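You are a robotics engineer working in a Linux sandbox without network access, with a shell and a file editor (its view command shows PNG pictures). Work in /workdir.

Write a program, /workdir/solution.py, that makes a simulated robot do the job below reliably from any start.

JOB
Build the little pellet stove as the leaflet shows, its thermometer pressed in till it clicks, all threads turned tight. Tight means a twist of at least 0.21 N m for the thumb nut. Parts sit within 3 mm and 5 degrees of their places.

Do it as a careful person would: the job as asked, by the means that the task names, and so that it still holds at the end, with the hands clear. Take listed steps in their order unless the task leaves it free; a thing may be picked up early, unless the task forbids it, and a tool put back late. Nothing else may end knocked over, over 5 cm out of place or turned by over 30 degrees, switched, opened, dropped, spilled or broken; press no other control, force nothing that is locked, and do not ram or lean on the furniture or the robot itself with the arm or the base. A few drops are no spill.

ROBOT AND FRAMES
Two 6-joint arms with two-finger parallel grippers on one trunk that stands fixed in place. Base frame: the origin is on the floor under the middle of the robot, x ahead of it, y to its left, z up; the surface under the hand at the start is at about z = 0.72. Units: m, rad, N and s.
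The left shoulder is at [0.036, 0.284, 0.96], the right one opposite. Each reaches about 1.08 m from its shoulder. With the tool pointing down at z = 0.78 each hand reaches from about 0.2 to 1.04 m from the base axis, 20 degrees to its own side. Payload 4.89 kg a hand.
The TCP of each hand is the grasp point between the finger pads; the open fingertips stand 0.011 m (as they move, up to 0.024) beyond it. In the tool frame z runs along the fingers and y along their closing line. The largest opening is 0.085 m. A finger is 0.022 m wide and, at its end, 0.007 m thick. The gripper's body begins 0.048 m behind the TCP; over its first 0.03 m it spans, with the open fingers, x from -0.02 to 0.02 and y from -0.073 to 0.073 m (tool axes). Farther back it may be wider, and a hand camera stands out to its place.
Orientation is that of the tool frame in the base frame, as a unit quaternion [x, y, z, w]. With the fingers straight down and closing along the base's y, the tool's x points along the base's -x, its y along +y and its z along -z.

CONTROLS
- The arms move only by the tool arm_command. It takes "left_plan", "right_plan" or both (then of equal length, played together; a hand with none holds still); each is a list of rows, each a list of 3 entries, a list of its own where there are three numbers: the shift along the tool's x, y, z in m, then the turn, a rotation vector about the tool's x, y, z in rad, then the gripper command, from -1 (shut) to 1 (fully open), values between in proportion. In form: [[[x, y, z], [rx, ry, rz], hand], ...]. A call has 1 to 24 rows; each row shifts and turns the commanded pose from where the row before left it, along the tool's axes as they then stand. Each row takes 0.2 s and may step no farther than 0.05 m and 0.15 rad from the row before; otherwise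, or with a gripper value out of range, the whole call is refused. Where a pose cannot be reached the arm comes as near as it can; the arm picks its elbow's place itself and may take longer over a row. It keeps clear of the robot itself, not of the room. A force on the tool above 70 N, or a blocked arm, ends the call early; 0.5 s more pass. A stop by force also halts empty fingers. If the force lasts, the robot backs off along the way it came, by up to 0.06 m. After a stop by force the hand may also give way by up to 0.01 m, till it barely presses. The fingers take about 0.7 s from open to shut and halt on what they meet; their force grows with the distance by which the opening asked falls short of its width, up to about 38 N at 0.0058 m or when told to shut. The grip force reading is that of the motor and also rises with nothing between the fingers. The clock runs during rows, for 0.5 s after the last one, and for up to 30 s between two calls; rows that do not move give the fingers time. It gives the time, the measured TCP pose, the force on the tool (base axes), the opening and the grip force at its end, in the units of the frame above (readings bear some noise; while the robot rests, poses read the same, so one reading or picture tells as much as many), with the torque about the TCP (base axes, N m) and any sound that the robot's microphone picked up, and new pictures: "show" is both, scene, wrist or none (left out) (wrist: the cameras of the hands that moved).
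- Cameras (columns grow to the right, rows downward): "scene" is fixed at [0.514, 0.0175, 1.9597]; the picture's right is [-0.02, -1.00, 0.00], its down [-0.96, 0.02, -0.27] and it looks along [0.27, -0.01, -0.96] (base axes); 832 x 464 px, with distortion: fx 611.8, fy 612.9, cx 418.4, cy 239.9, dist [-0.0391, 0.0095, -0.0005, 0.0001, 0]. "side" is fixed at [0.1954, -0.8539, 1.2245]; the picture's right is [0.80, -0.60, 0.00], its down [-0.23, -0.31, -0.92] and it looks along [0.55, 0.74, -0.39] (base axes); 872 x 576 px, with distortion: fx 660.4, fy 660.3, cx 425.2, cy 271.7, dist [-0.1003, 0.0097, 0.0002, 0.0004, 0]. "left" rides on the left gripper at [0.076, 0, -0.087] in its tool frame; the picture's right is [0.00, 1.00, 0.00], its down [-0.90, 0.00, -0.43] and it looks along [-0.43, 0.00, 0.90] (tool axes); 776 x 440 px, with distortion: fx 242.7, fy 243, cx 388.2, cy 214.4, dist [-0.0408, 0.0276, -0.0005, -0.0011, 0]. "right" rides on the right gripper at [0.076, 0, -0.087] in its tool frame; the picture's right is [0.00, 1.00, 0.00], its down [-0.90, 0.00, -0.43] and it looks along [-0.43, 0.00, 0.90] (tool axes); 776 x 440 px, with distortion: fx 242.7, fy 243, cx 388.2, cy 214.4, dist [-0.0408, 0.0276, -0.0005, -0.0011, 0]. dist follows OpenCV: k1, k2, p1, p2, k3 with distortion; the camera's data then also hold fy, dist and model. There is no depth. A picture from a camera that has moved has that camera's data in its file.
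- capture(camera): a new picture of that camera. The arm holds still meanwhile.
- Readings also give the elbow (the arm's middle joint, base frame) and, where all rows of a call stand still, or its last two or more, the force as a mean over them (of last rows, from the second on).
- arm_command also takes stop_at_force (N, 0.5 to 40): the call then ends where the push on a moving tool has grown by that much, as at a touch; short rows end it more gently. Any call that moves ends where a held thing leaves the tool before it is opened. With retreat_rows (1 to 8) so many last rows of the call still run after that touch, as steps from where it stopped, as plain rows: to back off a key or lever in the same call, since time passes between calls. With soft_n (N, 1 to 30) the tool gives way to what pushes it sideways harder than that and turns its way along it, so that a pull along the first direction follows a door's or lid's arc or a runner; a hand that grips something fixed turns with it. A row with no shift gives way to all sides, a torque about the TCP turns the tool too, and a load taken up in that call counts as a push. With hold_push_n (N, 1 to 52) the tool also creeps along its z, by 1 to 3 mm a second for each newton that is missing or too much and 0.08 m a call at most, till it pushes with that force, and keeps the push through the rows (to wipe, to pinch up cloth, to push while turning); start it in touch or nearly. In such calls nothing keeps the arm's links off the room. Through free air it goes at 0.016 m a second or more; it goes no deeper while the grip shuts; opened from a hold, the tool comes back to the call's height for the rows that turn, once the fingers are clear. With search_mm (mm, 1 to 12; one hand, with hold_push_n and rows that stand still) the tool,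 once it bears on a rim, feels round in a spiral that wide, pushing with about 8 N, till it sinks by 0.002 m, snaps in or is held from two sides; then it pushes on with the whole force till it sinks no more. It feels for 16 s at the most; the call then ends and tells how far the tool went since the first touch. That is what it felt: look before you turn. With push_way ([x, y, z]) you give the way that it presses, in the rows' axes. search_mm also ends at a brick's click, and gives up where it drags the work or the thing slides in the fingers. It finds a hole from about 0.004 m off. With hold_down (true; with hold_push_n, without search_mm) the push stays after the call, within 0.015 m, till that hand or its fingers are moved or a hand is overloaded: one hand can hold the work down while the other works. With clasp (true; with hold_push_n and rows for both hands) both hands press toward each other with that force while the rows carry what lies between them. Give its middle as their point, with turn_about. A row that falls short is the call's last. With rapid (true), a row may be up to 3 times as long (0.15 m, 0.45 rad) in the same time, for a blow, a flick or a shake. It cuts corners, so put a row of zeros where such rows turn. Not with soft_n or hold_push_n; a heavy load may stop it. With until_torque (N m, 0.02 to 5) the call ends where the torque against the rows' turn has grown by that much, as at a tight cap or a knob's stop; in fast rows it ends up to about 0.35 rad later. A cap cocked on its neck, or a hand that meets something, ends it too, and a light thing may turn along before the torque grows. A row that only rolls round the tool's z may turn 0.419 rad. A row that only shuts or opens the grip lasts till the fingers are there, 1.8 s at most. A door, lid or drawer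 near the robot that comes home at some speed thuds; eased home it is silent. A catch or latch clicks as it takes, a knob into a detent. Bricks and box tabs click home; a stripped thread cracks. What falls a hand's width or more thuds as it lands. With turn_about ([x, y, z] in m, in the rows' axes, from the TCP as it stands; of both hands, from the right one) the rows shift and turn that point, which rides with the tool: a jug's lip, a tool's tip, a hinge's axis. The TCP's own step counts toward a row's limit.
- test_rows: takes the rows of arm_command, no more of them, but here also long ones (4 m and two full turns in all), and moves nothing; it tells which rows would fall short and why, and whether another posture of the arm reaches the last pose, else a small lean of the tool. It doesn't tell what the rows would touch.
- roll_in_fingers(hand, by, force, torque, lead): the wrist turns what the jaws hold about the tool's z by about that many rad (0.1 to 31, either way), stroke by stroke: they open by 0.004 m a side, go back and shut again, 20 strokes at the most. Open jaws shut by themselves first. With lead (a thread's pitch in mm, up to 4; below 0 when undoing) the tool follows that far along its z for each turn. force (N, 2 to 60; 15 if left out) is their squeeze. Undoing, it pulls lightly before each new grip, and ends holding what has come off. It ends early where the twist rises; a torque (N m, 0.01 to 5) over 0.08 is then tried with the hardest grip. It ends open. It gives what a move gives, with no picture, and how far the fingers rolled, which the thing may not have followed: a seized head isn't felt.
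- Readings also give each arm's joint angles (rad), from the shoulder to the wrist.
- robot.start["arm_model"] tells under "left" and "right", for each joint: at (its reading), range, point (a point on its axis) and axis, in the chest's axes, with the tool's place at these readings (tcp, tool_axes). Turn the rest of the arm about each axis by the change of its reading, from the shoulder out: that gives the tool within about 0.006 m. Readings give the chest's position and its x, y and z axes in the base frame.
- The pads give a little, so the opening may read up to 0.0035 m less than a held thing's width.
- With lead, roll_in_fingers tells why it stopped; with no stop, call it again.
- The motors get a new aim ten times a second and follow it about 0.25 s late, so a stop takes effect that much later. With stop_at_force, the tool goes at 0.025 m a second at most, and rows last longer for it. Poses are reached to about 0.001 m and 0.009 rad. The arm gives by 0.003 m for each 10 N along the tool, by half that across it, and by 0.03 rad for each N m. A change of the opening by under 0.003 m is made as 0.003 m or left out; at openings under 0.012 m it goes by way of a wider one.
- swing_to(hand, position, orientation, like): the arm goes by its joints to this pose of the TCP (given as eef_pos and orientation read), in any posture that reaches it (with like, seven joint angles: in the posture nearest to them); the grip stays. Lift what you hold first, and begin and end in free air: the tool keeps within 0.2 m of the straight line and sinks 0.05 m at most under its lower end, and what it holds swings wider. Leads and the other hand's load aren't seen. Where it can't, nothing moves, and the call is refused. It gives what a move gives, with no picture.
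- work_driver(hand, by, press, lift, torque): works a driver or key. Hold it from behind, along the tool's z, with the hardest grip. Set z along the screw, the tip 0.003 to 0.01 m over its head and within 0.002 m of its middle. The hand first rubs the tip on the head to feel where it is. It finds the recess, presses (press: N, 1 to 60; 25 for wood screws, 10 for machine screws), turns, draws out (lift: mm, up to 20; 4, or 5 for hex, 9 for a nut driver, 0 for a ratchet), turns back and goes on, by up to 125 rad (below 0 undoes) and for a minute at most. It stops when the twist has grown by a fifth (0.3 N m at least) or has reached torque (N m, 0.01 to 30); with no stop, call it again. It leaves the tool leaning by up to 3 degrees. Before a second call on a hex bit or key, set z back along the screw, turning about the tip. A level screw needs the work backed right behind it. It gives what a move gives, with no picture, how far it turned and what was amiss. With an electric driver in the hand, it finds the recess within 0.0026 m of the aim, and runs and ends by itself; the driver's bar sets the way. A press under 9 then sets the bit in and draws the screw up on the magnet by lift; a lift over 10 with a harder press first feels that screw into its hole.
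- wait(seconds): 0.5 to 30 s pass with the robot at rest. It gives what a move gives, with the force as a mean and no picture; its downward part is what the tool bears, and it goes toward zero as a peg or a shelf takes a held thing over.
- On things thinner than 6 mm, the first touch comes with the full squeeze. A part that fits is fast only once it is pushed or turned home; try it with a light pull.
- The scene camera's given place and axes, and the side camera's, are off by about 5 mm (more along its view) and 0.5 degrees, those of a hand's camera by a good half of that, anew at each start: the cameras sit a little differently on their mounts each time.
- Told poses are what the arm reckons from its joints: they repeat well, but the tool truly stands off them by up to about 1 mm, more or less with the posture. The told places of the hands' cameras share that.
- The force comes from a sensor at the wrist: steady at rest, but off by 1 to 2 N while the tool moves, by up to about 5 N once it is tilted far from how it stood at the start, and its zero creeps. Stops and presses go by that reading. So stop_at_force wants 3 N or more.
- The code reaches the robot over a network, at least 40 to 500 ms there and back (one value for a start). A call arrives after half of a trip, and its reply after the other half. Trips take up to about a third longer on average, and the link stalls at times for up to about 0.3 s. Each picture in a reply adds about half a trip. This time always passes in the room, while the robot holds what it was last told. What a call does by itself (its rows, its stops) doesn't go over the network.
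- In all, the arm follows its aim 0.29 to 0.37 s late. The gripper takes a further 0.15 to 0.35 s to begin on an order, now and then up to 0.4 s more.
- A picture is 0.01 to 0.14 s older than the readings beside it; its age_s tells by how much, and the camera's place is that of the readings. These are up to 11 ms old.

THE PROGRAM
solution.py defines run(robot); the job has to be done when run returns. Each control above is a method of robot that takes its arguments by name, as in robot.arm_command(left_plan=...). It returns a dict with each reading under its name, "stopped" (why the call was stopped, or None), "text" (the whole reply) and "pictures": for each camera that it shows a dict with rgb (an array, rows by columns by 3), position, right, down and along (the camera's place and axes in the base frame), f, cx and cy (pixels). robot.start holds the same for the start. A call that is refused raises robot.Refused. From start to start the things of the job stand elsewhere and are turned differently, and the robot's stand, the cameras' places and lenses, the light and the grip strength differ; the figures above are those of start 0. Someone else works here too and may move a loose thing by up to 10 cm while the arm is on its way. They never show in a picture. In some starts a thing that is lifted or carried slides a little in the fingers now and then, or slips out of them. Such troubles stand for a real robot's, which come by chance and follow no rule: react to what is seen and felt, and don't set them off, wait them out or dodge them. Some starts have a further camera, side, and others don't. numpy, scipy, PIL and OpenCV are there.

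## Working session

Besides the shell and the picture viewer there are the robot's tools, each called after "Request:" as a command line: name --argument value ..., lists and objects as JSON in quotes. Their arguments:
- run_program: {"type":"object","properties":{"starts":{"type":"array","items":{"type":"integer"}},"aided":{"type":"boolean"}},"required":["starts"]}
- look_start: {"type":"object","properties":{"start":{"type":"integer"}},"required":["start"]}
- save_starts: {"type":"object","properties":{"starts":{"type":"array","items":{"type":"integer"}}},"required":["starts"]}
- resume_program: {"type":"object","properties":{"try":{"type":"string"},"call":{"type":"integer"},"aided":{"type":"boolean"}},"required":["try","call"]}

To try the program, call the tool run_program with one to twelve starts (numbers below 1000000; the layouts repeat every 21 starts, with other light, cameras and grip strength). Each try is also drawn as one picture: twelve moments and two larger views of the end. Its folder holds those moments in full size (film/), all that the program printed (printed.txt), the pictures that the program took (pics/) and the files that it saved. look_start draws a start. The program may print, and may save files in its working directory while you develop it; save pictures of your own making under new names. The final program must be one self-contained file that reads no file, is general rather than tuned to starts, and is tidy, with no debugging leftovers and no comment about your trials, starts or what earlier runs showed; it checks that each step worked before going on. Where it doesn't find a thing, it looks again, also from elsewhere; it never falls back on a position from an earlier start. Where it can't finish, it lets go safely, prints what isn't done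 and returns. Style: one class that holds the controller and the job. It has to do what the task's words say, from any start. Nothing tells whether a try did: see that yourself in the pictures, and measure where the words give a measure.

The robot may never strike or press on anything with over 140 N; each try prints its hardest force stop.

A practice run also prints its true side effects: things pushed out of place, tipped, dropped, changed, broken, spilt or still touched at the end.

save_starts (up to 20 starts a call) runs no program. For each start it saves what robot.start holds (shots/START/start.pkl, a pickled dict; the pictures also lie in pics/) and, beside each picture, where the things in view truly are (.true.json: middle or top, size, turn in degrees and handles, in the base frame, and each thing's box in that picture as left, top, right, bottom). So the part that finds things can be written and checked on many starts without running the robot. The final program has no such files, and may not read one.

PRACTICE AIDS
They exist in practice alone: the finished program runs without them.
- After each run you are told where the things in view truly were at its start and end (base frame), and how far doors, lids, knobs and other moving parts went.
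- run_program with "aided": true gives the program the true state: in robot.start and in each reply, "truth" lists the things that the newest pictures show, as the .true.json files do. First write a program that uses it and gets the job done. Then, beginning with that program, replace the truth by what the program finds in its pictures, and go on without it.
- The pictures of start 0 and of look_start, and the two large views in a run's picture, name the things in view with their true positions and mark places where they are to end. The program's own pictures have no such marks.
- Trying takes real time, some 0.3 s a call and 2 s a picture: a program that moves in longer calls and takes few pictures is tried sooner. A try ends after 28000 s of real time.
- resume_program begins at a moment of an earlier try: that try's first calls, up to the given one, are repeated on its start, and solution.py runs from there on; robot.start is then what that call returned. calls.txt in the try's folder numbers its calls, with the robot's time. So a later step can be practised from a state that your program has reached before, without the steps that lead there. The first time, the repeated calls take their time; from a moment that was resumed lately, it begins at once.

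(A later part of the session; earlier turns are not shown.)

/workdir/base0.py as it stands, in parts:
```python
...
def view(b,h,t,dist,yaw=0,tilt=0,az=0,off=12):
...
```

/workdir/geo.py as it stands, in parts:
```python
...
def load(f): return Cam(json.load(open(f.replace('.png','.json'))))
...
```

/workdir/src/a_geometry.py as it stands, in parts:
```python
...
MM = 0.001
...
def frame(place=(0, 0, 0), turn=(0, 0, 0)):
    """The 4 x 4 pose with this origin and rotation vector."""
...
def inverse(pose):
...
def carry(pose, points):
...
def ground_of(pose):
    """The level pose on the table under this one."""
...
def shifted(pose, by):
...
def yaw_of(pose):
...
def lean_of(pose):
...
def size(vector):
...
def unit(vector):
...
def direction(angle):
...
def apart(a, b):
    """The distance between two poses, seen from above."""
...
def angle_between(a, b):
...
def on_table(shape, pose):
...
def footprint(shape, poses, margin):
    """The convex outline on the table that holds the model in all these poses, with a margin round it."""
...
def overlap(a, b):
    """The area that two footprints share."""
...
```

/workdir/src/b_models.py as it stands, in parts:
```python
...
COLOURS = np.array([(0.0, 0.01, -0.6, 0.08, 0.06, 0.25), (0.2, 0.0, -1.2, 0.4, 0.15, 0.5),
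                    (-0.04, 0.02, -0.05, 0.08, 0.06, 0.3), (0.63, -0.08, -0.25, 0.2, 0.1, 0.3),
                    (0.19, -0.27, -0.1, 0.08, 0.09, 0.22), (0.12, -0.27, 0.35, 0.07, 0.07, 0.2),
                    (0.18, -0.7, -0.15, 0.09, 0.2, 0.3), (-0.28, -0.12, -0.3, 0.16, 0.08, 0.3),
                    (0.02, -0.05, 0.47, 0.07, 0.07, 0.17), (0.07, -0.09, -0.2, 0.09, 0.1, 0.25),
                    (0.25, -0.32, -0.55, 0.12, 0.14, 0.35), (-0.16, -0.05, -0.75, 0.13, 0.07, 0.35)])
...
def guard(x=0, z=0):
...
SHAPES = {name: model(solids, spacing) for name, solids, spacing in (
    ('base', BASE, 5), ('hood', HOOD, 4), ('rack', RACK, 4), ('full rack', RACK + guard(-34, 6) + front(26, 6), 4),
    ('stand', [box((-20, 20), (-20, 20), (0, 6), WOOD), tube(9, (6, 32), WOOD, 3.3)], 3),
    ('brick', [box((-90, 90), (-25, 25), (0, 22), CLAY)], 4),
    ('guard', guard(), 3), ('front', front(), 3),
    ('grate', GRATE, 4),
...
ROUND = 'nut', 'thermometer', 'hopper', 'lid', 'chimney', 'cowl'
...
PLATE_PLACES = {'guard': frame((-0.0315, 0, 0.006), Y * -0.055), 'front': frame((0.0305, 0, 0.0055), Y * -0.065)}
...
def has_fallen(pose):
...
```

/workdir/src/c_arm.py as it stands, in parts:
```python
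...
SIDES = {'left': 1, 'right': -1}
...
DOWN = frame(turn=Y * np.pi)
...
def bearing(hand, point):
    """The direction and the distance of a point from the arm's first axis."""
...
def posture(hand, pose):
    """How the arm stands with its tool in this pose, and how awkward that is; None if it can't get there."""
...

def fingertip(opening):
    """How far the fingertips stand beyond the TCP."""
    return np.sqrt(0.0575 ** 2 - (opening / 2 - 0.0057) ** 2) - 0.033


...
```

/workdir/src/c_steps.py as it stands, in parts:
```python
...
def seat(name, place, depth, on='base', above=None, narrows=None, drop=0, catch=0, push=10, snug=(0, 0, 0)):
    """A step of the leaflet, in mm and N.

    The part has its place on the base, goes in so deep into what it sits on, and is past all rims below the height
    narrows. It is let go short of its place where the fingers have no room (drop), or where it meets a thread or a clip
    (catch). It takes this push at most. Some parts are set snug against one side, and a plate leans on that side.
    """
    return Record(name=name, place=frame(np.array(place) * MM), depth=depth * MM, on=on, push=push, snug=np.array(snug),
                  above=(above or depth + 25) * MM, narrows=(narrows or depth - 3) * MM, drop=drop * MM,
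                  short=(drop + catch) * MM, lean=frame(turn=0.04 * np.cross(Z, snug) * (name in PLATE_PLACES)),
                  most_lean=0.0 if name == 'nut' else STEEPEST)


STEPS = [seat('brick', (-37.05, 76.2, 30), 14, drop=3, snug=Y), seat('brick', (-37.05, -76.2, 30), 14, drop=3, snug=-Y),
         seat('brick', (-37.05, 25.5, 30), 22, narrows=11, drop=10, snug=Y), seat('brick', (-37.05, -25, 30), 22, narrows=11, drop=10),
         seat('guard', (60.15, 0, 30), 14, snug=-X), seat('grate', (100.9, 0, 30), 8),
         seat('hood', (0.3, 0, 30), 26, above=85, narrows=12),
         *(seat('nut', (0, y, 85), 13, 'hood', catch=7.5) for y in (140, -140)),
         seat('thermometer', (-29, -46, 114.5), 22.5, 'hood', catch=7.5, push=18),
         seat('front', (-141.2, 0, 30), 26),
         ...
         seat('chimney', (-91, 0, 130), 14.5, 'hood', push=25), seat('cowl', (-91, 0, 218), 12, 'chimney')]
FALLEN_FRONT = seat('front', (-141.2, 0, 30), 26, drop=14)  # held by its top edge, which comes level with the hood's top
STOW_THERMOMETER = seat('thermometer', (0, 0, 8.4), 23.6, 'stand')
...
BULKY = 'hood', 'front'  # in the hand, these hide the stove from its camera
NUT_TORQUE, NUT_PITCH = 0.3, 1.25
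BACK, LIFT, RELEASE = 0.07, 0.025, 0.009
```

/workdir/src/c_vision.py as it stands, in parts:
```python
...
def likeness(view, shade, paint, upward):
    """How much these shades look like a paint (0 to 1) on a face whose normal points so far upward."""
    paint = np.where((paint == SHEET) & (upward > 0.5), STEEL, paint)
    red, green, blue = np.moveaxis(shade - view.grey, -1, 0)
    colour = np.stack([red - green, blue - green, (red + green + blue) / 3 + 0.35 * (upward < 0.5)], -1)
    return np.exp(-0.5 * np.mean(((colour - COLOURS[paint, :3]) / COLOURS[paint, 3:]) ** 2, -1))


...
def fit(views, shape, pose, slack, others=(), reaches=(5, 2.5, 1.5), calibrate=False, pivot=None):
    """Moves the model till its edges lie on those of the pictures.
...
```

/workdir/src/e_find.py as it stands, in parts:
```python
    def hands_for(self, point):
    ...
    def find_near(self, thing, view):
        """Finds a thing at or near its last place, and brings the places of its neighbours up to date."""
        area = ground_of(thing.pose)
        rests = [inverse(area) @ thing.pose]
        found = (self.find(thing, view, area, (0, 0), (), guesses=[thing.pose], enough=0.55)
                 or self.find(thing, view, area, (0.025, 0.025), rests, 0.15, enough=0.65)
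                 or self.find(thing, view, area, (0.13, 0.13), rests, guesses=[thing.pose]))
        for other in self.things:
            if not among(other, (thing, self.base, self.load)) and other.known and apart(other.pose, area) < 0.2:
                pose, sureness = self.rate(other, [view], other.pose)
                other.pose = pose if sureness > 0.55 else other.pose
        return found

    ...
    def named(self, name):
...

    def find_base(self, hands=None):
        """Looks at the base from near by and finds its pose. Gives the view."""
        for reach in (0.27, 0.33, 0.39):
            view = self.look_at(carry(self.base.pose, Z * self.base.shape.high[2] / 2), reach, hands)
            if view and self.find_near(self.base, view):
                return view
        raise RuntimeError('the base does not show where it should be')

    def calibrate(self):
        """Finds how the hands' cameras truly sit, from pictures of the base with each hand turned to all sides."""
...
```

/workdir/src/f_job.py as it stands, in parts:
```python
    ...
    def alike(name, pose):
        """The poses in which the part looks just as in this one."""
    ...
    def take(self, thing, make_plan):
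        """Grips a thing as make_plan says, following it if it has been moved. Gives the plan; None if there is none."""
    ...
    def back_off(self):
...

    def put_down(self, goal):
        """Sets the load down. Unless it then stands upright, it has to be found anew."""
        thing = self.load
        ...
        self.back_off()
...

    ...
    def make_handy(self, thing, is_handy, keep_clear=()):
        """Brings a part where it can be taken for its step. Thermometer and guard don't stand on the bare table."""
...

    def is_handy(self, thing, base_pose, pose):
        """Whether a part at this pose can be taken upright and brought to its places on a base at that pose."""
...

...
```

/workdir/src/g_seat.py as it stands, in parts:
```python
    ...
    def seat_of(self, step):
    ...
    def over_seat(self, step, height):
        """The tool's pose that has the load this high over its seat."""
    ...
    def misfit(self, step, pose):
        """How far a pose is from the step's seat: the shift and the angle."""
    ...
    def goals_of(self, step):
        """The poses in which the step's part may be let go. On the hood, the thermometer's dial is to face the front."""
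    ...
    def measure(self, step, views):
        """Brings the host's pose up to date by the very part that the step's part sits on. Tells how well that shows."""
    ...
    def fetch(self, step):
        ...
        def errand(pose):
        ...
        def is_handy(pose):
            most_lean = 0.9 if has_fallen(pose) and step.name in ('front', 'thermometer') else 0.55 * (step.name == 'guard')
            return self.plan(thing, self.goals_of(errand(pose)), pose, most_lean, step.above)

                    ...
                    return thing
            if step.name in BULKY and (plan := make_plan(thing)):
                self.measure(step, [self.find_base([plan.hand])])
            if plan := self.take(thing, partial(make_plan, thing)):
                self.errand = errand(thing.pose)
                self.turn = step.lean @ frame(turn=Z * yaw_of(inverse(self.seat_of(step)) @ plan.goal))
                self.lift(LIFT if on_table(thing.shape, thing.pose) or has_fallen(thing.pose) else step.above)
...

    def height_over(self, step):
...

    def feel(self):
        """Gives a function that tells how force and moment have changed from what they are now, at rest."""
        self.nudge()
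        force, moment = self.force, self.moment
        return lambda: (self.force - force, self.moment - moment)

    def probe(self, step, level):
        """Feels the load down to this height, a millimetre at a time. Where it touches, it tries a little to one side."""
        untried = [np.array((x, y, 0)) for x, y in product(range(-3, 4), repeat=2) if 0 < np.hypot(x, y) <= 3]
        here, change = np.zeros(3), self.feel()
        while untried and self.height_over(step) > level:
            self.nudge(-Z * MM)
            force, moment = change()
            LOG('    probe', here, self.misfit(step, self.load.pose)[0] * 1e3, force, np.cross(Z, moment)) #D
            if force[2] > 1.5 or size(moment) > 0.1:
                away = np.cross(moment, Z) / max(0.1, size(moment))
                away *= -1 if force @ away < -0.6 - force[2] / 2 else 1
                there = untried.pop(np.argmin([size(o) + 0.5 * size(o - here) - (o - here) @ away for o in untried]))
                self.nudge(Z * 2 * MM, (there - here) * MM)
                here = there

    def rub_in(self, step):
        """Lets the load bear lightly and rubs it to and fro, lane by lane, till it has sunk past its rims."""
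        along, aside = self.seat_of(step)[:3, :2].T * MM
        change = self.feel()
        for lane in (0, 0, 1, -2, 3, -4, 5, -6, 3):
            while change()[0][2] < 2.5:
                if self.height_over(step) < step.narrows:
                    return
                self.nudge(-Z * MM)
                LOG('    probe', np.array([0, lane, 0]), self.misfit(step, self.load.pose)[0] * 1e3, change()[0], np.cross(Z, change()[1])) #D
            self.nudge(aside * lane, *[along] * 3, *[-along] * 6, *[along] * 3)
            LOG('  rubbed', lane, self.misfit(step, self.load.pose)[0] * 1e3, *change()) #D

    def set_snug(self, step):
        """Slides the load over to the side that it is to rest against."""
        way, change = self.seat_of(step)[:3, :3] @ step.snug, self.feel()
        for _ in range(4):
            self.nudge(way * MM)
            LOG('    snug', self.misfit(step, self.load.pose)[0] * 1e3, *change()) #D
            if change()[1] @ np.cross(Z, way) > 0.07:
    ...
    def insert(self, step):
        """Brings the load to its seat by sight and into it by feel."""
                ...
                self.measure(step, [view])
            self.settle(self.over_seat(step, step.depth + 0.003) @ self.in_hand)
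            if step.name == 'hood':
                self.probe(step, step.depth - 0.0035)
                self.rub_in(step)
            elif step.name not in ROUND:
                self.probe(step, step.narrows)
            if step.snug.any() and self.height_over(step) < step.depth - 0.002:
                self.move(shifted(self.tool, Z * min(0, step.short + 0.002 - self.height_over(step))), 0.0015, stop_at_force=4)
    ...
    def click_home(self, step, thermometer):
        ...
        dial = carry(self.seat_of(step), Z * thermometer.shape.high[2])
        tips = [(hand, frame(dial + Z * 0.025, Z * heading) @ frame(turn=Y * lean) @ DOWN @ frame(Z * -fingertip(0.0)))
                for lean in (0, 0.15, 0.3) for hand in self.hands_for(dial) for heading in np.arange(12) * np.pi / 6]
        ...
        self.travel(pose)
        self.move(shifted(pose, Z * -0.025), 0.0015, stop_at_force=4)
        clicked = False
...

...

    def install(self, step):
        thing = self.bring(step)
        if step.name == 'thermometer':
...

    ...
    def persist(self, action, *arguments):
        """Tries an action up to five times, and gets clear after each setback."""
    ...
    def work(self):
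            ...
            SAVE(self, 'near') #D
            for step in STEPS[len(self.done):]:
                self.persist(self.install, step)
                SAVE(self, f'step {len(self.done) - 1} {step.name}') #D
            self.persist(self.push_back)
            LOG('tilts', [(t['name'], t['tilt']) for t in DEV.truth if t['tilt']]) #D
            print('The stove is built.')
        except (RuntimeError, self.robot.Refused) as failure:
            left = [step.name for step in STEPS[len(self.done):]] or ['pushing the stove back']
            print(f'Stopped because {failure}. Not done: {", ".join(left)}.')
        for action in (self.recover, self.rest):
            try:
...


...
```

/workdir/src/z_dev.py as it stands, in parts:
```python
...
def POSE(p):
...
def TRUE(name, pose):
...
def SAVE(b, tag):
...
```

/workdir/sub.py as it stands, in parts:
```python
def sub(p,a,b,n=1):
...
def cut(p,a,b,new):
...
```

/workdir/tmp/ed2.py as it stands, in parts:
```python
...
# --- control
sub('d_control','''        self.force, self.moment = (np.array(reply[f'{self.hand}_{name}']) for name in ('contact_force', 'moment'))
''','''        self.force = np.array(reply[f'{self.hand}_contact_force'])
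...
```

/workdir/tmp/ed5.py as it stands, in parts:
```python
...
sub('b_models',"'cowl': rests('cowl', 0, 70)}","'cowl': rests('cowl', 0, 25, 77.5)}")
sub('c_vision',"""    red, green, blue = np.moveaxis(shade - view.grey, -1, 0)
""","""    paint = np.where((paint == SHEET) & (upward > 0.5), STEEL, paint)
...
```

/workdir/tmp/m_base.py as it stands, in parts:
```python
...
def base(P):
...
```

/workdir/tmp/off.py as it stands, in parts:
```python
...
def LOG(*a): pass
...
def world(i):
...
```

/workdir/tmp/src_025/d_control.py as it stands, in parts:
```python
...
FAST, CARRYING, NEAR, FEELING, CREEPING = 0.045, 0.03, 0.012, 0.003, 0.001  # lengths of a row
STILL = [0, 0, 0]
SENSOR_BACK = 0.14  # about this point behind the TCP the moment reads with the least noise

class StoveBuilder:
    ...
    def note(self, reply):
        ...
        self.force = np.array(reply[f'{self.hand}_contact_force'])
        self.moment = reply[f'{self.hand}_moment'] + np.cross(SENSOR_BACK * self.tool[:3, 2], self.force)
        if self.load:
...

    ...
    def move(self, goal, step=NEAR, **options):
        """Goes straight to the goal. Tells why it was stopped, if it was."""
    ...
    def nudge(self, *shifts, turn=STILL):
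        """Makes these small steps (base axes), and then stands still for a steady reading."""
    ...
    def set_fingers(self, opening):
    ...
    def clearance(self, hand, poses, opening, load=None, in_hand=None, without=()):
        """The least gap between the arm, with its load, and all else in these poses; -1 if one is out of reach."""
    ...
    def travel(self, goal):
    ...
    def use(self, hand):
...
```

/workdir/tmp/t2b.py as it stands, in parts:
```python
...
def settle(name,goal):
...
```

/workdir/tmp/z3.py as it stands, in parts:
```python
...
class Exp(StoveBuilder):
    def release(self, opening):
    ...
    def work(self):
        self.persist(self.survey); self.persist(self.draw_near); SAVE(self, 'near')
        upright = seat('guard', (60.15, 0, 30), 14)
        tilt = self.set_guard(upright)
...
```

View /workdir/tmp/a.png

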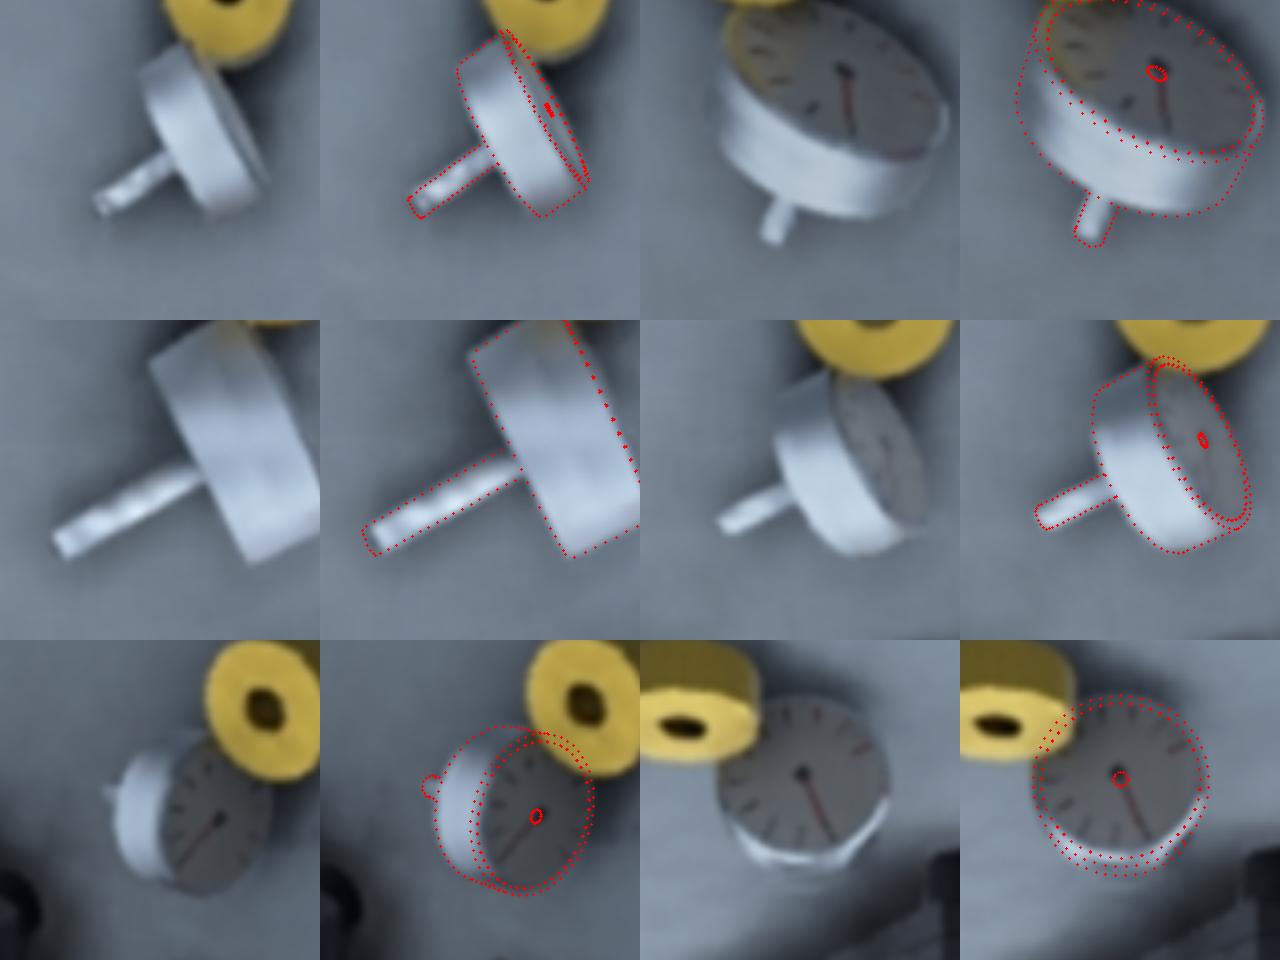

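```bash
cd /workdir; cp -r src tmp/src_031; cat sub.py; cat > tmp/e1.py <<'E'
import sys; sys.path.insert(0,'/workdir')
from sub import *
sub('c_vision','''    colour = np.stack([red - green, blue - green, (red + green + blue) / 3 + 0.35 * (upward < 0.5)], -1)
    return np.exp(-0.5 * np.mean(((colour - COLOURS[paint, :3]) / COLOURS[paint, 3:]) ** 2, -1))''',
'''    colour = np.stack([red - green, blue - green, (red + green + blue) / 3 + 0.35 * (upward < 0.5)], -1)
    spread = COLOURS[paint, 3:] + np.multiply.outer(upward < 0.5, (0.03, 0.03, 0.12))
    return np.exp(-0.5 * np.mean(((colour - COLOURS[paint, :3]) / spread) ** 2, -1))''')
sub('e_find','guesses=[thing.pose], enough=0.55)','guesses=[thing.pose], enough=0.27 if has_fallen(thing.pose) else 0.55)')
# the leaflet
sub('c_steps',' It takes this push at most. Some parts are set snug against one side, and a plate leans on that side.',' It takes this push at most. Some parts are set snug against one side.')
sub('c_steps','''short=(drop + catch) * MM, lean=frame(turn=0.04 * np.cross(Z, snug) * (name in PLATE_PLACES)),
                  most_lean''','''short=(drop + catch) * MM, most_lean''')
sub('c_steps',"seat('guard', (60.15, 0, 30), 14, snug=-X)","seat('guard', (60.15, 0, 30), 14)")
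sub('c_steps',"22.5, 'hood', catch=7.5, push=18","22.5, 'hood', catch=9.5, push=18")
sub('c_steps',"FALLEN_FRONT =","""GUARD_STEP, HOOD_STEP = 4, 6
FALLEN_FRONT =""")
sub('c_steps',"BACK, LIFT","""STRAY, SWING = 0.042, 0.33  # so far the base may stay out of its place, and turned
HANDY_LEAN, SLANT = 0.55, 0.085
BACK, LIFT""")
sub('g_seat',"self.turn = step.lean @ frame(turn=Z * yaw_of(inverse(self.seat_of(step)) @ plan.goal))","self.turn = frame(turn=Z * yaw_of(inverse(self.seat_of(step)) @ plan.goal))")
sub('g_seat',"""            most_lean = 0.9 if has_fallen(pose) and step.name in ('front', 'thermometer') else 0.55 * (step.name == 'guard')
            return self.plan(thing, self.goals_of(errand(pose)), pose, most_lean, step.above)""",
"""            most_lean = 0.9 if has_fallen(pose) and step.name in ('front', 'thermometer') else HANDY_LEAN
            return self.plan(thing, self.goals_of(errand(pose)), pose, min(step.most_lean, most_lean), step.above)""")
sub('g_seat',"""            if step.name in BULKY and (plan := make_plan(thing)):
""","""            if step.name in BULKY and not overlap(*(footprint(t.shape, [t.pose], 0) for t in (thing, self.base))) and (
                    plan := make_plan(thing)):
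""")
cut('g_seat','    def feel(self):','    def rub_in(self','''    def feel(self):
        """Gives a function that tells how the force, and the moment about a point over the load, change from now on."""
        self.nudge()
        force, moment = self.force, self.moment
        lever = self.tool[:3, 3] - (*self.load.pose[:2, 3], self.tool[2, 3] + SENSOR_BACK)
        return lambda: (self.force - force, self.moment - moment + np.cross(lever, self.force - force))

    def probe(self, step, depth, offsets):
        """Feels the load down by this depth, a millimetre at a time. Where it bears on a rim, it tries the next offset (mm)."""
        untried = list(np.array(offsets) @ self.seat_of(step)[:3, :2].T)
        here, change, level = np.zeros(3), self.feel(), self.height_over(step) - depth
        self.nudge(-Z * 2 * MM)
        for _ in range(100):
            force, moment = change()
            away = np.cross(moment, Z) / max(0.1, size(moment))
            LOG('    probe', here, self.misfit(step, self.load.pose)[0] * 1e3, force, np.cross(Z, moment)) #D
            if force[2] < 1.5 and size(moment) < 0.1:
                if self.height_over(step) < level:
                    return
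                self.nudge(-Z * MM)
            elif force @ away < -0.3 - max(0, force[2]) / 2:
                self.nudge(-0.6 * MM * away - 0.4 * MM * Z * (self.height_over(step) > level))
            elif untried:
                there = untried.pop(np.argmin([size(o) + 0.5 * size(o - here) - (o - here) @ away for o in untried]))
                self.nudge(Z * (1.5 + 0.3 * force[2].clip(1, 8)) * MM, (there - here) * MM)
                here = there
            else:
                return

    def slot_in(self, step):
        """Leads a plate into its slot by one corner, so that only one measure at a time has to be felt out."""
        def slanted(end):
            corner = frame(Y * end * self.load.shape.high[1])
            over = frame((0, -0.005 * end, step.depth + 0.007)) @ corner @ frame(turn=X * -SLANT * end) @ inverse(corner)
            return self.seat_of(step) @ over @ self.turn

        def ease(end):
            tool = slanted(end) @ inverse(self.in_hand)
            arm = posture(self.hand, tool)
            return arm.elbow + 100 * min(0.005, self.clearance(self.hand, [tool], self.width, without=[self.load])) if arm else -9

        end = max((1, -1), key=ease)
        self.settle(slanted(end))
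        self.probe(step, 0.012, [(side * x, 0) for x in (0.7, 1.4, 2.1, 2.8, 3.5) for side in (1, -1)])
        way, change = self.seat_of(step)[:3, 1] * end, self.feel()
        for _ in range(10):
            self.nudge(way * MM)
            LOG('    slide', self.misfit(step, self.load.pose)[0] * 1e3, *change()) #D
            if change()[1] @ np.cross(Z, way) > 0.25:
                break
        self.nudge(way * -0.7 * MM)
        self.move(shifted(self.tool, -0.007 * self.load.pose[:3, 2]), CREEPING, stop_at_force=5)
        LOG('    sunk', self.misfit(step, self.load.pose)[0] * 1e3, *change()) #D
        corner = carry(self.load.pose, Y * end * self.turn[1, 1] * self.load.shape.high[1])
        self.move(frame(corner, self.seat_of(step)[:3, 0] * SLANT * end) @ frame(-corner) @ self.tool, CREEPING, stop_at_force=5)
        LOG('    levelled', self.misfit(step, self.load.pose)[0] * 1e3, *change()) #D

''')
sub('g_seat','''            self.settle(self.over_seat(step, step.depth + 0.003) @ self.in_hand)
            if step.name == 'hood':
                self.probe(step, step.depth - 0.0035)
                self.rub_in(step)
            elif step.name not in ROUND:
                self.probe(step, step.narrows)
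''','''            self.settle(self.over_seat(step, step.depth + 0.006) @ self.in_hand)
            offsets = [offset for offset in product(range(-3, 4), repeat=2) if 0 < size(offset) <= 3.2]
            if step.name == 'guard':
                self.slot_in(step)
            elif step.name == 'hood':
                self.probe(step, 0.0095, offsets)
                self.rub_in(step)
            elif step.name not in ROUND:
                self.probe(step, self.height_over(step) - step.narrows, offsets)
''')
sub('d_control',"        self.moment = reply[f'{self.hand}_moment'] + np.cross(SENSOR_BACK * self.tool[:3, 2], self.force)","        self.moment = np.array(reply[f'{self.hand}_moment'])")
sub('d_control',"SENSOR_BACK = 0.14  # about this point behind the TCP the moment reads with the least noise","SENSOR_BACK = 0.14  # about a point so far behind the TCP the moment reads with the least noise")
sub('g_seat','''    def install(self, step):
        thing''','''    def sway_of_guard(self):
        """Looks from the front how far the guard's top edge stands behind the middle of its slot."""
        step, shape = STEPS[GUARD_STEP], SHAPES['guard']
        self.measure(step, [view := self.find_base(reaches=(0.22, 0.27, 0.33))])
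        others = [(SHAPES['base'], self.base.pose)] + [(SHAPES[s.name], self.seat_of(s)) for s in self.done if s is not step]
        pose, share = fit([view], shape, self.seat_of(step), (0.0005, 0.001, 0.0003, 0, 0.06, 0.003), others, (9, 5, 2.5, 1.5))
        LOG('  sway', round(share, 2), carry(inverse(self.seat_of(step)) @ pose, Z * shape.high[2]) * 1e3, TRUE('guard', pose)) #D
        if share < 0.4:
            raise RuntimeError('the guard does not show in its slot')
        return carry(inverse(self.seat_of(step)) @ pose, Z * shape.high[2])[0]

    def right_guard(self):
        """The guard's slot lets it lean too far, so the shut fingertips nudge its top edge till it stands upright."""
        for nudges_left in (3, 2, 1, 0):
            sway = self.sway_of_guard()
            if abs(sway) < (0.0016 if nudges_left > 1 else 0.003):
                return
            if not nudges_left:
                raise RuntimeError('the guard keeps leaning')
            side, seat = np.sign(sway), self.seat_of(STEPS[GUARD_STEP])
            touch = frame((0.011 * -side, 0, 0.004 * (1 + side) - fingertip(0.0)))
            tips = [seat @ frame((0.0011 * side, 0, 0.049 + 0.003 * side), Y * -lean) @ DOWN @ touch for lean in (0.15, 0.3, 0.45, 0.6)]
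            aside = 0.009 * side * seat[:3, 0]
            start = self.bring_fingertips(shifted(pose, aside + 0.025 * Z) for pose in tips)
            self.move(shifted(start, -0.025 * Z), 0.005, stop_at_force=4)
            if not self.reply['stopped']:
                self.move(shifted(start, -0.025 * Z - aside), 0.0007, stop_at_force=4)
            self.move(shifted(self.tool, 0.5 * aside), CREEPING)
            self.move(start, 0.005)
            self.back_off()

    def install(self, step):
        thing''')
cut('g_seat',"        tips = [(hand, frame(dial","        self.move(shifted(pose, Z * -0.025)",'''        pose = self.bring_fingertips(frame(dial + Z * 0.025, Z * heading) @ frame(turn=Y * lean) @ DOWN @ frame(Z * -fingertip(0.0))
                                     for lean in (0, 0.15, 0.3) for heading in np.arange(12) * np.pi / 6)
''')
sub('g_seat','''            for step in STEPS[len(self.done):]:
                self.persist(self.install, step)
                SAVE(self, f'step {len(self.done) - 1} {step.name}') #D
            self.persist(self.push_back)
''','''            for step in STEPS[len(self.done):]:
                if step is STEPS[HOOD_STEP]:
                    self.persist(self.push_back)
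                    self.persist(self.right_guard)
                    SAVE(self, 'righted') #D
                self.persist(self.install, step)
                SAVE(self, f'step {len(self.done) - 1} {step.name}') #D
''')
sub('g_seat',"""            left = [step.name for step in STEPS[len(self.done):]] or ['pushing the stove back']
            print(f'Stopped because {failure}. Not done: {", ".join(left)}.')
        for action in (self.recover, self.rest):""","""            print(f'Stopped because {failure}. Not done: {", ".join(step.name for step in STEPS[len(self.done):])}.')
        for action in (self.recover, self.push_back, self.rest):""")
sub('e_find','''    def find_base(self, hands=None):
        """Looks at the base from near by and finds its pose. Gives the view."""
        for reach in (0.27, 0.33, 0.39):''','''    def find_base(self, hands=None, reaches=(0.27, 0.33, 0.39)):
        """Looks at the base from near by and finds its pose. Gives the view."""
        for reach in reaches:''')
sub('f_job','''    def put_down(self, goal):''','''    def bring_fingertips(self, poses):
        """Brings a shut hand to the first of these poses that one reaches with ease, and gives that pose."""
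        for pose in poses:
            for hand in self.hands_for(pose[:3, 3]):
                if (arm := posture(hand, pose)) and arm.strain < 0.12 and self.clearance(hand, [pose], 0.0) > 0.004:
                    self.use(hand)
                    self.set_fingers(0.0)
                    self.travel(pose)
                    return pose
        raise RuntimeError('no hand gets its fingertips there')

    def put_down(self, goal):''')
cut('f_job','    def is_handy(self, thing, base_pose',None,'''    def homeward(self, pose):
        """Where a base that has been drawn to this pose is to stand in the end."""
        way = (self.home - pose)[:3, 3] * (1, 1, 0)
        return pose if size(way) < STRAY + 0.003 else shifted(pose, way - unit(way) * (STRAY - 0.003))

    def seats_on(self, pose):
        """The steps with their seats, if the base is drawn to this pose. It must not slide once the hood hides the guard."""
        return [(step, (pose if k < HOOD_STEP else self.homeward(pose)) @ step.place) for k, step in enumerate(STEPS)]

    def is_handy(self, thing, base_pose, pose):
        """Whether a part at this pose can easily be brought to its seats, if the base is drawn to that pose."""
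        return all(self.plan(thing, self.alike(step.name, seat), pose, min(step.most_lean, HANDY_LEAN), look_ahead=True)
                   for step, seat in self.seats_on(base_pose) if step.name == thing.name)

    def awkwardness(self, step, seat):
        """A cost that grows with how far a hand has to lean to reach the seat, and if that hand can't fetch the part."""
        top = seat @ frame(Z * (step.above + SHAPES[step.name].high[2]))
        costs = [1.0]
        for hand, lean in product(SIDES, np.radians([0, 7.5, 15, 22.5, 30])):
            axis = X if step.name == 'guard' else np.append(direction(bearing(hand, top[:3, 3])[0] - yaw_of(top) - np.pi / 2), 0)
            arms = (posture(hand, top @ frame(turn=axis * lean * side) @ DOWN) for side in (1, -1))
            fetches = all(bearing(hand, thing.pose[:3, 3])[1] < 1.08 for thing in self.named(step.name))
            cost = 0.2 * lean ** 2 + (0 if fetches else 1 if step.name == 'guard' else 0.06)
            if cost < min(costs) and lean <= step.most_lean and any(arm and arm.elbow > 0.4 for arm in arms):
                costs.append(cost)
        return min(costs)

    def work_place(self):
        """The best place to draw the base to, the offset at which to grip its front wall, and the parts in the way."""
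        start, options = self.base.pose, []
        for offset, angle, length in [(0, 0, 0), *product((0, -0.06, 0.06), np.radians(np.arange(-30, 31, 15)), np.arange(0.015, 0.2, 0.01))]:
            pose = dragged(start, offset, angle, length)
            turn = angle_between(pose, self.home)
            cost, blockers = 0.3 * length + 0.1 * turn + 9 * (turn > SWING) + 0.15 * (self.homeward(pose) is not pose), []
            for thing in self.things if length else ():
                fixed = thing.name in ('stand', 'rack', 'hood') or not on_table(thing.shape, thing.pose)
                lane = footprint(SHAPES['base'], [start, pose, self.homeward(pose)], 0.008 if fixed else 0.015)
                if thing is not self.base and overlap(lane, footprint(thing.shape, [thing.pose], 0)):
                    cost += 9 if fixed else 0.2 if thing.name == 'thermometer' else 0.06
                    blockers.append(thing)
            options.append(Record(cost=cost, pose=pose, offset=offset, blockers=blockers))
        least = np.inf
        for option in sorted(options, key=lambda option: option.cost):
            for step, seat in self.seats_on(option.pose)[GUARD_STEP:]:
                option.cost += self.awkwardness(step, seat) if option.cost < least else 0
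            least = min(least, option.cost)
        best = min(options, key=lambda option: option.cost)
        LOG('work place', round(best.cost, 2), POSE(inverse(self.home) @ best.pose), best.offset, [t.name for t in best.blockers]) #D
        return best

    def draw_near(self):
        """Draws the base toward the robot if the hands would else have to lean too far."""
        def make_plan():
            plan = self.plan(self.base, [place.pose @ aside], self.base.pose @ aside, 0.3, look_ahead=True)
            if plan:
                plan.grasp = Record(**{**vars(plan.grasp), 'pose': aside @ plan.grasp.pose, 'held': aside @ plan.grasp.held})
            return plan

        place = self.work_place()
        if apart(place.pose, self.base.pose) < 0.005:
            return
        aside, lane = frame(Y * place.offset), [self.base.pose, place.pose, self.homeward(place.pose)]
        for thing in place.blockers:
            self.make_handy(thing, partial(self.is_handy, thing, place.pose), [(self.base.shape, lane)])
        plan = self.take(self.base, make_plan)
        if not plan:
            raise RuntimeError('the base is out of reach')
        self.move(place.pose @ inverse(self.in_hand), 0.004)
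        LOG('  dragged', self.force, self.moment, self.reply['stopped']) #D
        self.release(plan.opening)
        self.base.pose = ground_of(self.base.pose)
        self.back_off()
        self.find_base()
        LOG('  now', POSE(inverse(self.home) @ self.base.pose), POSE(inverse(place.pose) @ self.base.pose)) #D
        if apart(self.base.pose, lane[0]) > 0.06:
            self.calibrate()

    def push_back(self):
        """Pushes the base back near to its place, with the shut fingers on the front edge of its plate."""
        for _ in range(6):
            if self.home is None or self.homeward(self.base.pose) is self.base.pose:
                return
            start = self.base.pose
            way = carry(inverse(start), self.homeward(start)[:3, 3])
            way *= min(1, 0.05 / size(way))
            offset = np.clip(-0.14 * way[1] / max(way[0], MM), -0.06, 0.06)
            tips = [frame((-0.147, offset, 0.0235), Y * -lean) @ DOWN @ frame((0.011, 0, -fingertip(0.0))) for lean in (0.6, 0.4, 0.25)]
            above = self.bring_fingertips(start @ frame((-0.012, 0, 0.015)) @ pose for pose in tips)
            touch = start @ frame((0.012, 0, -0.015)) @ inverse(start) @ above
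            self.move(shifted(above, Z * -0.015), 0.005, stop_at_force=8)
            self.move(shifted(touch, start[:3, :3] @ (way + X * 0.006)), 0.004)
            LOG('  pushed', self.force, self.reply['stopped']) #D
            self.base.pose = ground_of(self.tool @ inverse(touch) @ start)
            self.move(shifted(self.tool, -0.016 * start[:3, 0]), 0.005)
            self.back_off()
            self.find_base()
            LOG('back', POSE(inverse(self.home) @ self.base.pose)) #D
        raise RuntimeError('the base does not go back to its place')
''')
sub('c_arm','def fingertip(opening):','''def dragged(pose, offset, angle, length):
    """Where the base comes to stand when its front wall, gripped at this offset, is drawn so far in this direction."""
    way = pose[:3, :3] @ np.append(-direction(angle), 0) * length / 4
    for _ in range(4):
        grip = carry(pose, (-0.13, offset, 0))
        lever = grip - pose[:3, 3]
        pose = frame(grip + way, np.cross(lever, way) / (0.13 ** 2 + lever @ lever)) @ frame(-grip) @ pose
    return pose


def fingertip(opening):''')
E
./py tmp/e1.py && cat > tmp/t16.py <<'E'
exec(open('/workdir/tmp/off.py').read())
for i in (map(int,sys.argv[1:]) if sys.argv[1:] else range(21)):
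    b=world(i); t0=time.time(); p=b.work_place(); t1=time.time()-t0
    out=[]
    rel=inverse(b.home)@p.pose
    for step,seat in b.seats_on(p.pose)[3:]:
        th=b.named(step.name)
        if not th: out.append('?'); continue
        pls=[b.plan(t,[seat] if step.name=='thermometer' else b.alike(step.name,shifted(seat,Z*step.drop)),None,step.most_lean,step.above,True) for t in th]
        pl=next((x for x in pls if x),None)
        out.append(step.name[:4]+(':%s%d'%(pl.hand[0],round(np.degrees(lean_of(pl.grasp.held)))) if pl else ':--'))
    print(i,(b.home[:2,3]*1e3).round(),'%.2f'%p.cost,(rel[:2,3]*1e3).round(),round(np.degrees(yaw_of(rel))),p.offset,[t.name for t in p.blockers],'%.0fs'%t1,' '.join(out),flush=True)
E
time ./py tmp/t16.py
```

```text
def sub(p,a,b,n=1):
    p='/workdir/src/'+p+'.py'; s=open(p).read(); assert a in s,(p,a); open(p,'w').write(s.replace(a,b) if n==0 else s.replace(a,b,n))
def cut(p,a,b,new):
    p='/workdir/src/'+p+'.py'; s=open(p).read(); i=s.index(a); j=s.index(b,i) if b else len(s); open(p,'w').write(s[:i]+new+s[j:])
0 [884.  30.] 0.27 [-41.  -9.] -4 -0.06 ['nut'] 5s bric:r0 guar:r8 grat:r15 hood:l15 nut:l0 nut:r0 ther:l0 fron:r8 hopp:l23 lid:l23 chim:l0 cowl:l15
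1 [934. 130.] 1.49 [-190.  -31.] 8 0 ['brick', 'lid', 'nut'] 5s bric:r0 guar:r15 grat:r8 hood:-- nut:l0 nut:-- ther:l0 fron:r23 hopp:l23 lid:l23 chim:l0 cowl:l0
2 [833.  80.] 0.11 [-41.  -9.] -4 -0.06 ['brick'] 5s bric:l0 guar:r0 grat:r15 hood:l15 nut:l0 nut:l0 ther:l15 fron:r0 hopp:l8 lid:l8 chim:l0 cowl:l0
3 [884.  30.] 0.22 [-45.   0.] 0 0 [] 5s bric:r0 guar:r15 grat:r15 hood:-- nut:l0 nut:-- ther:l0 fron:r8 hopp:l23 lid:l23 chim:l8 cowl:l8
4 [884.  30.] 0.35 [-41.  -9.] -4 -0.06 ['thermometer'] 5s bric:r0 guar:r8 grat:r15 hood:l8 nut:l0 nut:-- ther:l0 fron:r8 hopp:l23 lid:l23 chim:l38 cowl:l8
5 [833. 130.] 0.12 [-38.  -2.] -6 -0.06 [] 5s bric:r0 guar:r8 grat:r15 hood:l0 nut:l0 nut:l0 ther:l0 fron:r8 hopp:l8 lid:l8 chim:l0 cowl:l0
6 [884.  30.] 0.21 [-41.  -9.] -4 -0.06 [] 5s bric:r0 guar:r8 grat:r15 hood:-- nut:l0 nut:-- ther:l0 fron:r8 hopp:l30 lid:l23 chim:l0 cowl:l8
7 [833. -20.] 0.06 [-22.   6.] -3 0 [] 5s bric:r0 guar:r0 grat:r8 hood:l15 nut:l0 nut:r0 ther:l0 fron:r0 hopp:r15 lid:r15 chim:l0 cowl:l15
8 [934. 130.] 1.39 [-163.  -86.] 3 -0.06 ['brick'] 4s bric:r0 guar:-- grat:r0 hood:l15 nut:l0 nut:-- ther:l0 fron:r23 hopp:l23 lid:l23 chim:l0 cowl:l23
9 [833.  30.] 0.13 [-38.  -2.] -6 -0.06 ['nut'] 4s bric:r0 guar:r0 grat:r8 hood:l0 nut:l0 nut:l0 ther:l0 fron:r0 hopp:l15 lid:l15 chim:l38 cowl:l8
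10 [884.  30.] 0.25 [-33. -12.] -1 -0.06 [] 4s bric:r0 guar:r15 grat:r15 hood:l23 nut:l0 nut:r0 ther:r0 fron:r15 hopp:l23 lid:l23 chim:l23 cowl:l38
11 [884.  80.] 0.39 [-98. -20.] -8 -0.06 ['brick'] 4s bric:l0 guar:r0 grat:r8 hood:l30 nut:l0 nut:-- ther:l0 fron:r15 hopp:l15 lid:l23 chim:l8 cowl:l8
12 [ 580. -600.] 0.00 [0. 0.] 0 0 [] 4s bric:r0 guar:r0 grat:r0 hood:r0 nut:r0 nut:r0 ther:r0 fron:r0 hopp:r0 lid:r0 chim:r8 cowl:r0
13 [884.  80.] 0.46 [-51. -19.] -2 -0.06 ['brick'] 5s bric:r0 guar:r15 grat:r30 hood:-- nut:l0 nut:-- ther:l0 fron:r8 hopp:l15 lid:l23 chim:l0 cowl:l23
14 [884.  80.] 0.36 [-141.  -22.] 7 0 ['brick'] 6s bric:r0 guar:r0 grat:r0 hood:l8 nut:l0 nut:-- ther:l0 fron:r8 hopp:-- lid:l15 chim:l8 cowl:l0
15 [934. 130.] 1.43 [-190.  -31.] 8 0 ['brick', 'nut'] 5s bric:r0 guar:-- grat:r8 hood:-- nut:l0 nut:-- ther:l0 fron:r30 hopp:l23 lid:l23 chim:l0 cowl:l8
16 [884.  80.] 0.42 [-66. -34.] 1 -0.06 ['brick'] 5s bric:l0 guar:r8 grat:r15 hood:l8 nut:l0 nut:r0 ther:l0 fron:r15 hopp:l37 lid:l23 chim:l23 cowl:l0
17 [734.  80.] 0.00 [0. 0.] 0 0 [] 5s bric:r0 guar:r0 grat:r0 hood:l0 nut:l0 nut:l0 ther:l8 fron:r0 hopp:l0 lid:l0 chim:l0 cowl:l23
18 [833.  80.] 0.31 [-41.  -9.] -4 -0.06 ['nut', 'thermometer'] 5s bric:r0 guar:r0 grat:r8 hood:l0 nut:l0 nut:l0 ther:r0 fron:r0 hopp:l30 lid:l8 chim:l0 cowl:l30
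19 [884. 130.] 0.35 [-136.  -48.] -4 -0.06 ['brick', 'lid'] 5s bric:r0 guar:r23 grat:r0 hood:-- nut:l0 nut:l0 ther:l0 fron:r15 hopp:l15 lid:l15 chim:l0 cowl:l0
20 [884. 130.] 0.37 [-136.  -26.] -11 -0.06 ['brick', 'nut'] 5s bric:l0 guar:r0 grat:r0 hood:l23 nut:l0 nut:l0 ther:l0 fron:r15 hopp:l15 lid:l15 chim:l0 cowl:l0
real	2m49.020s
user	2m47.792s
sys	0m0.168s
```

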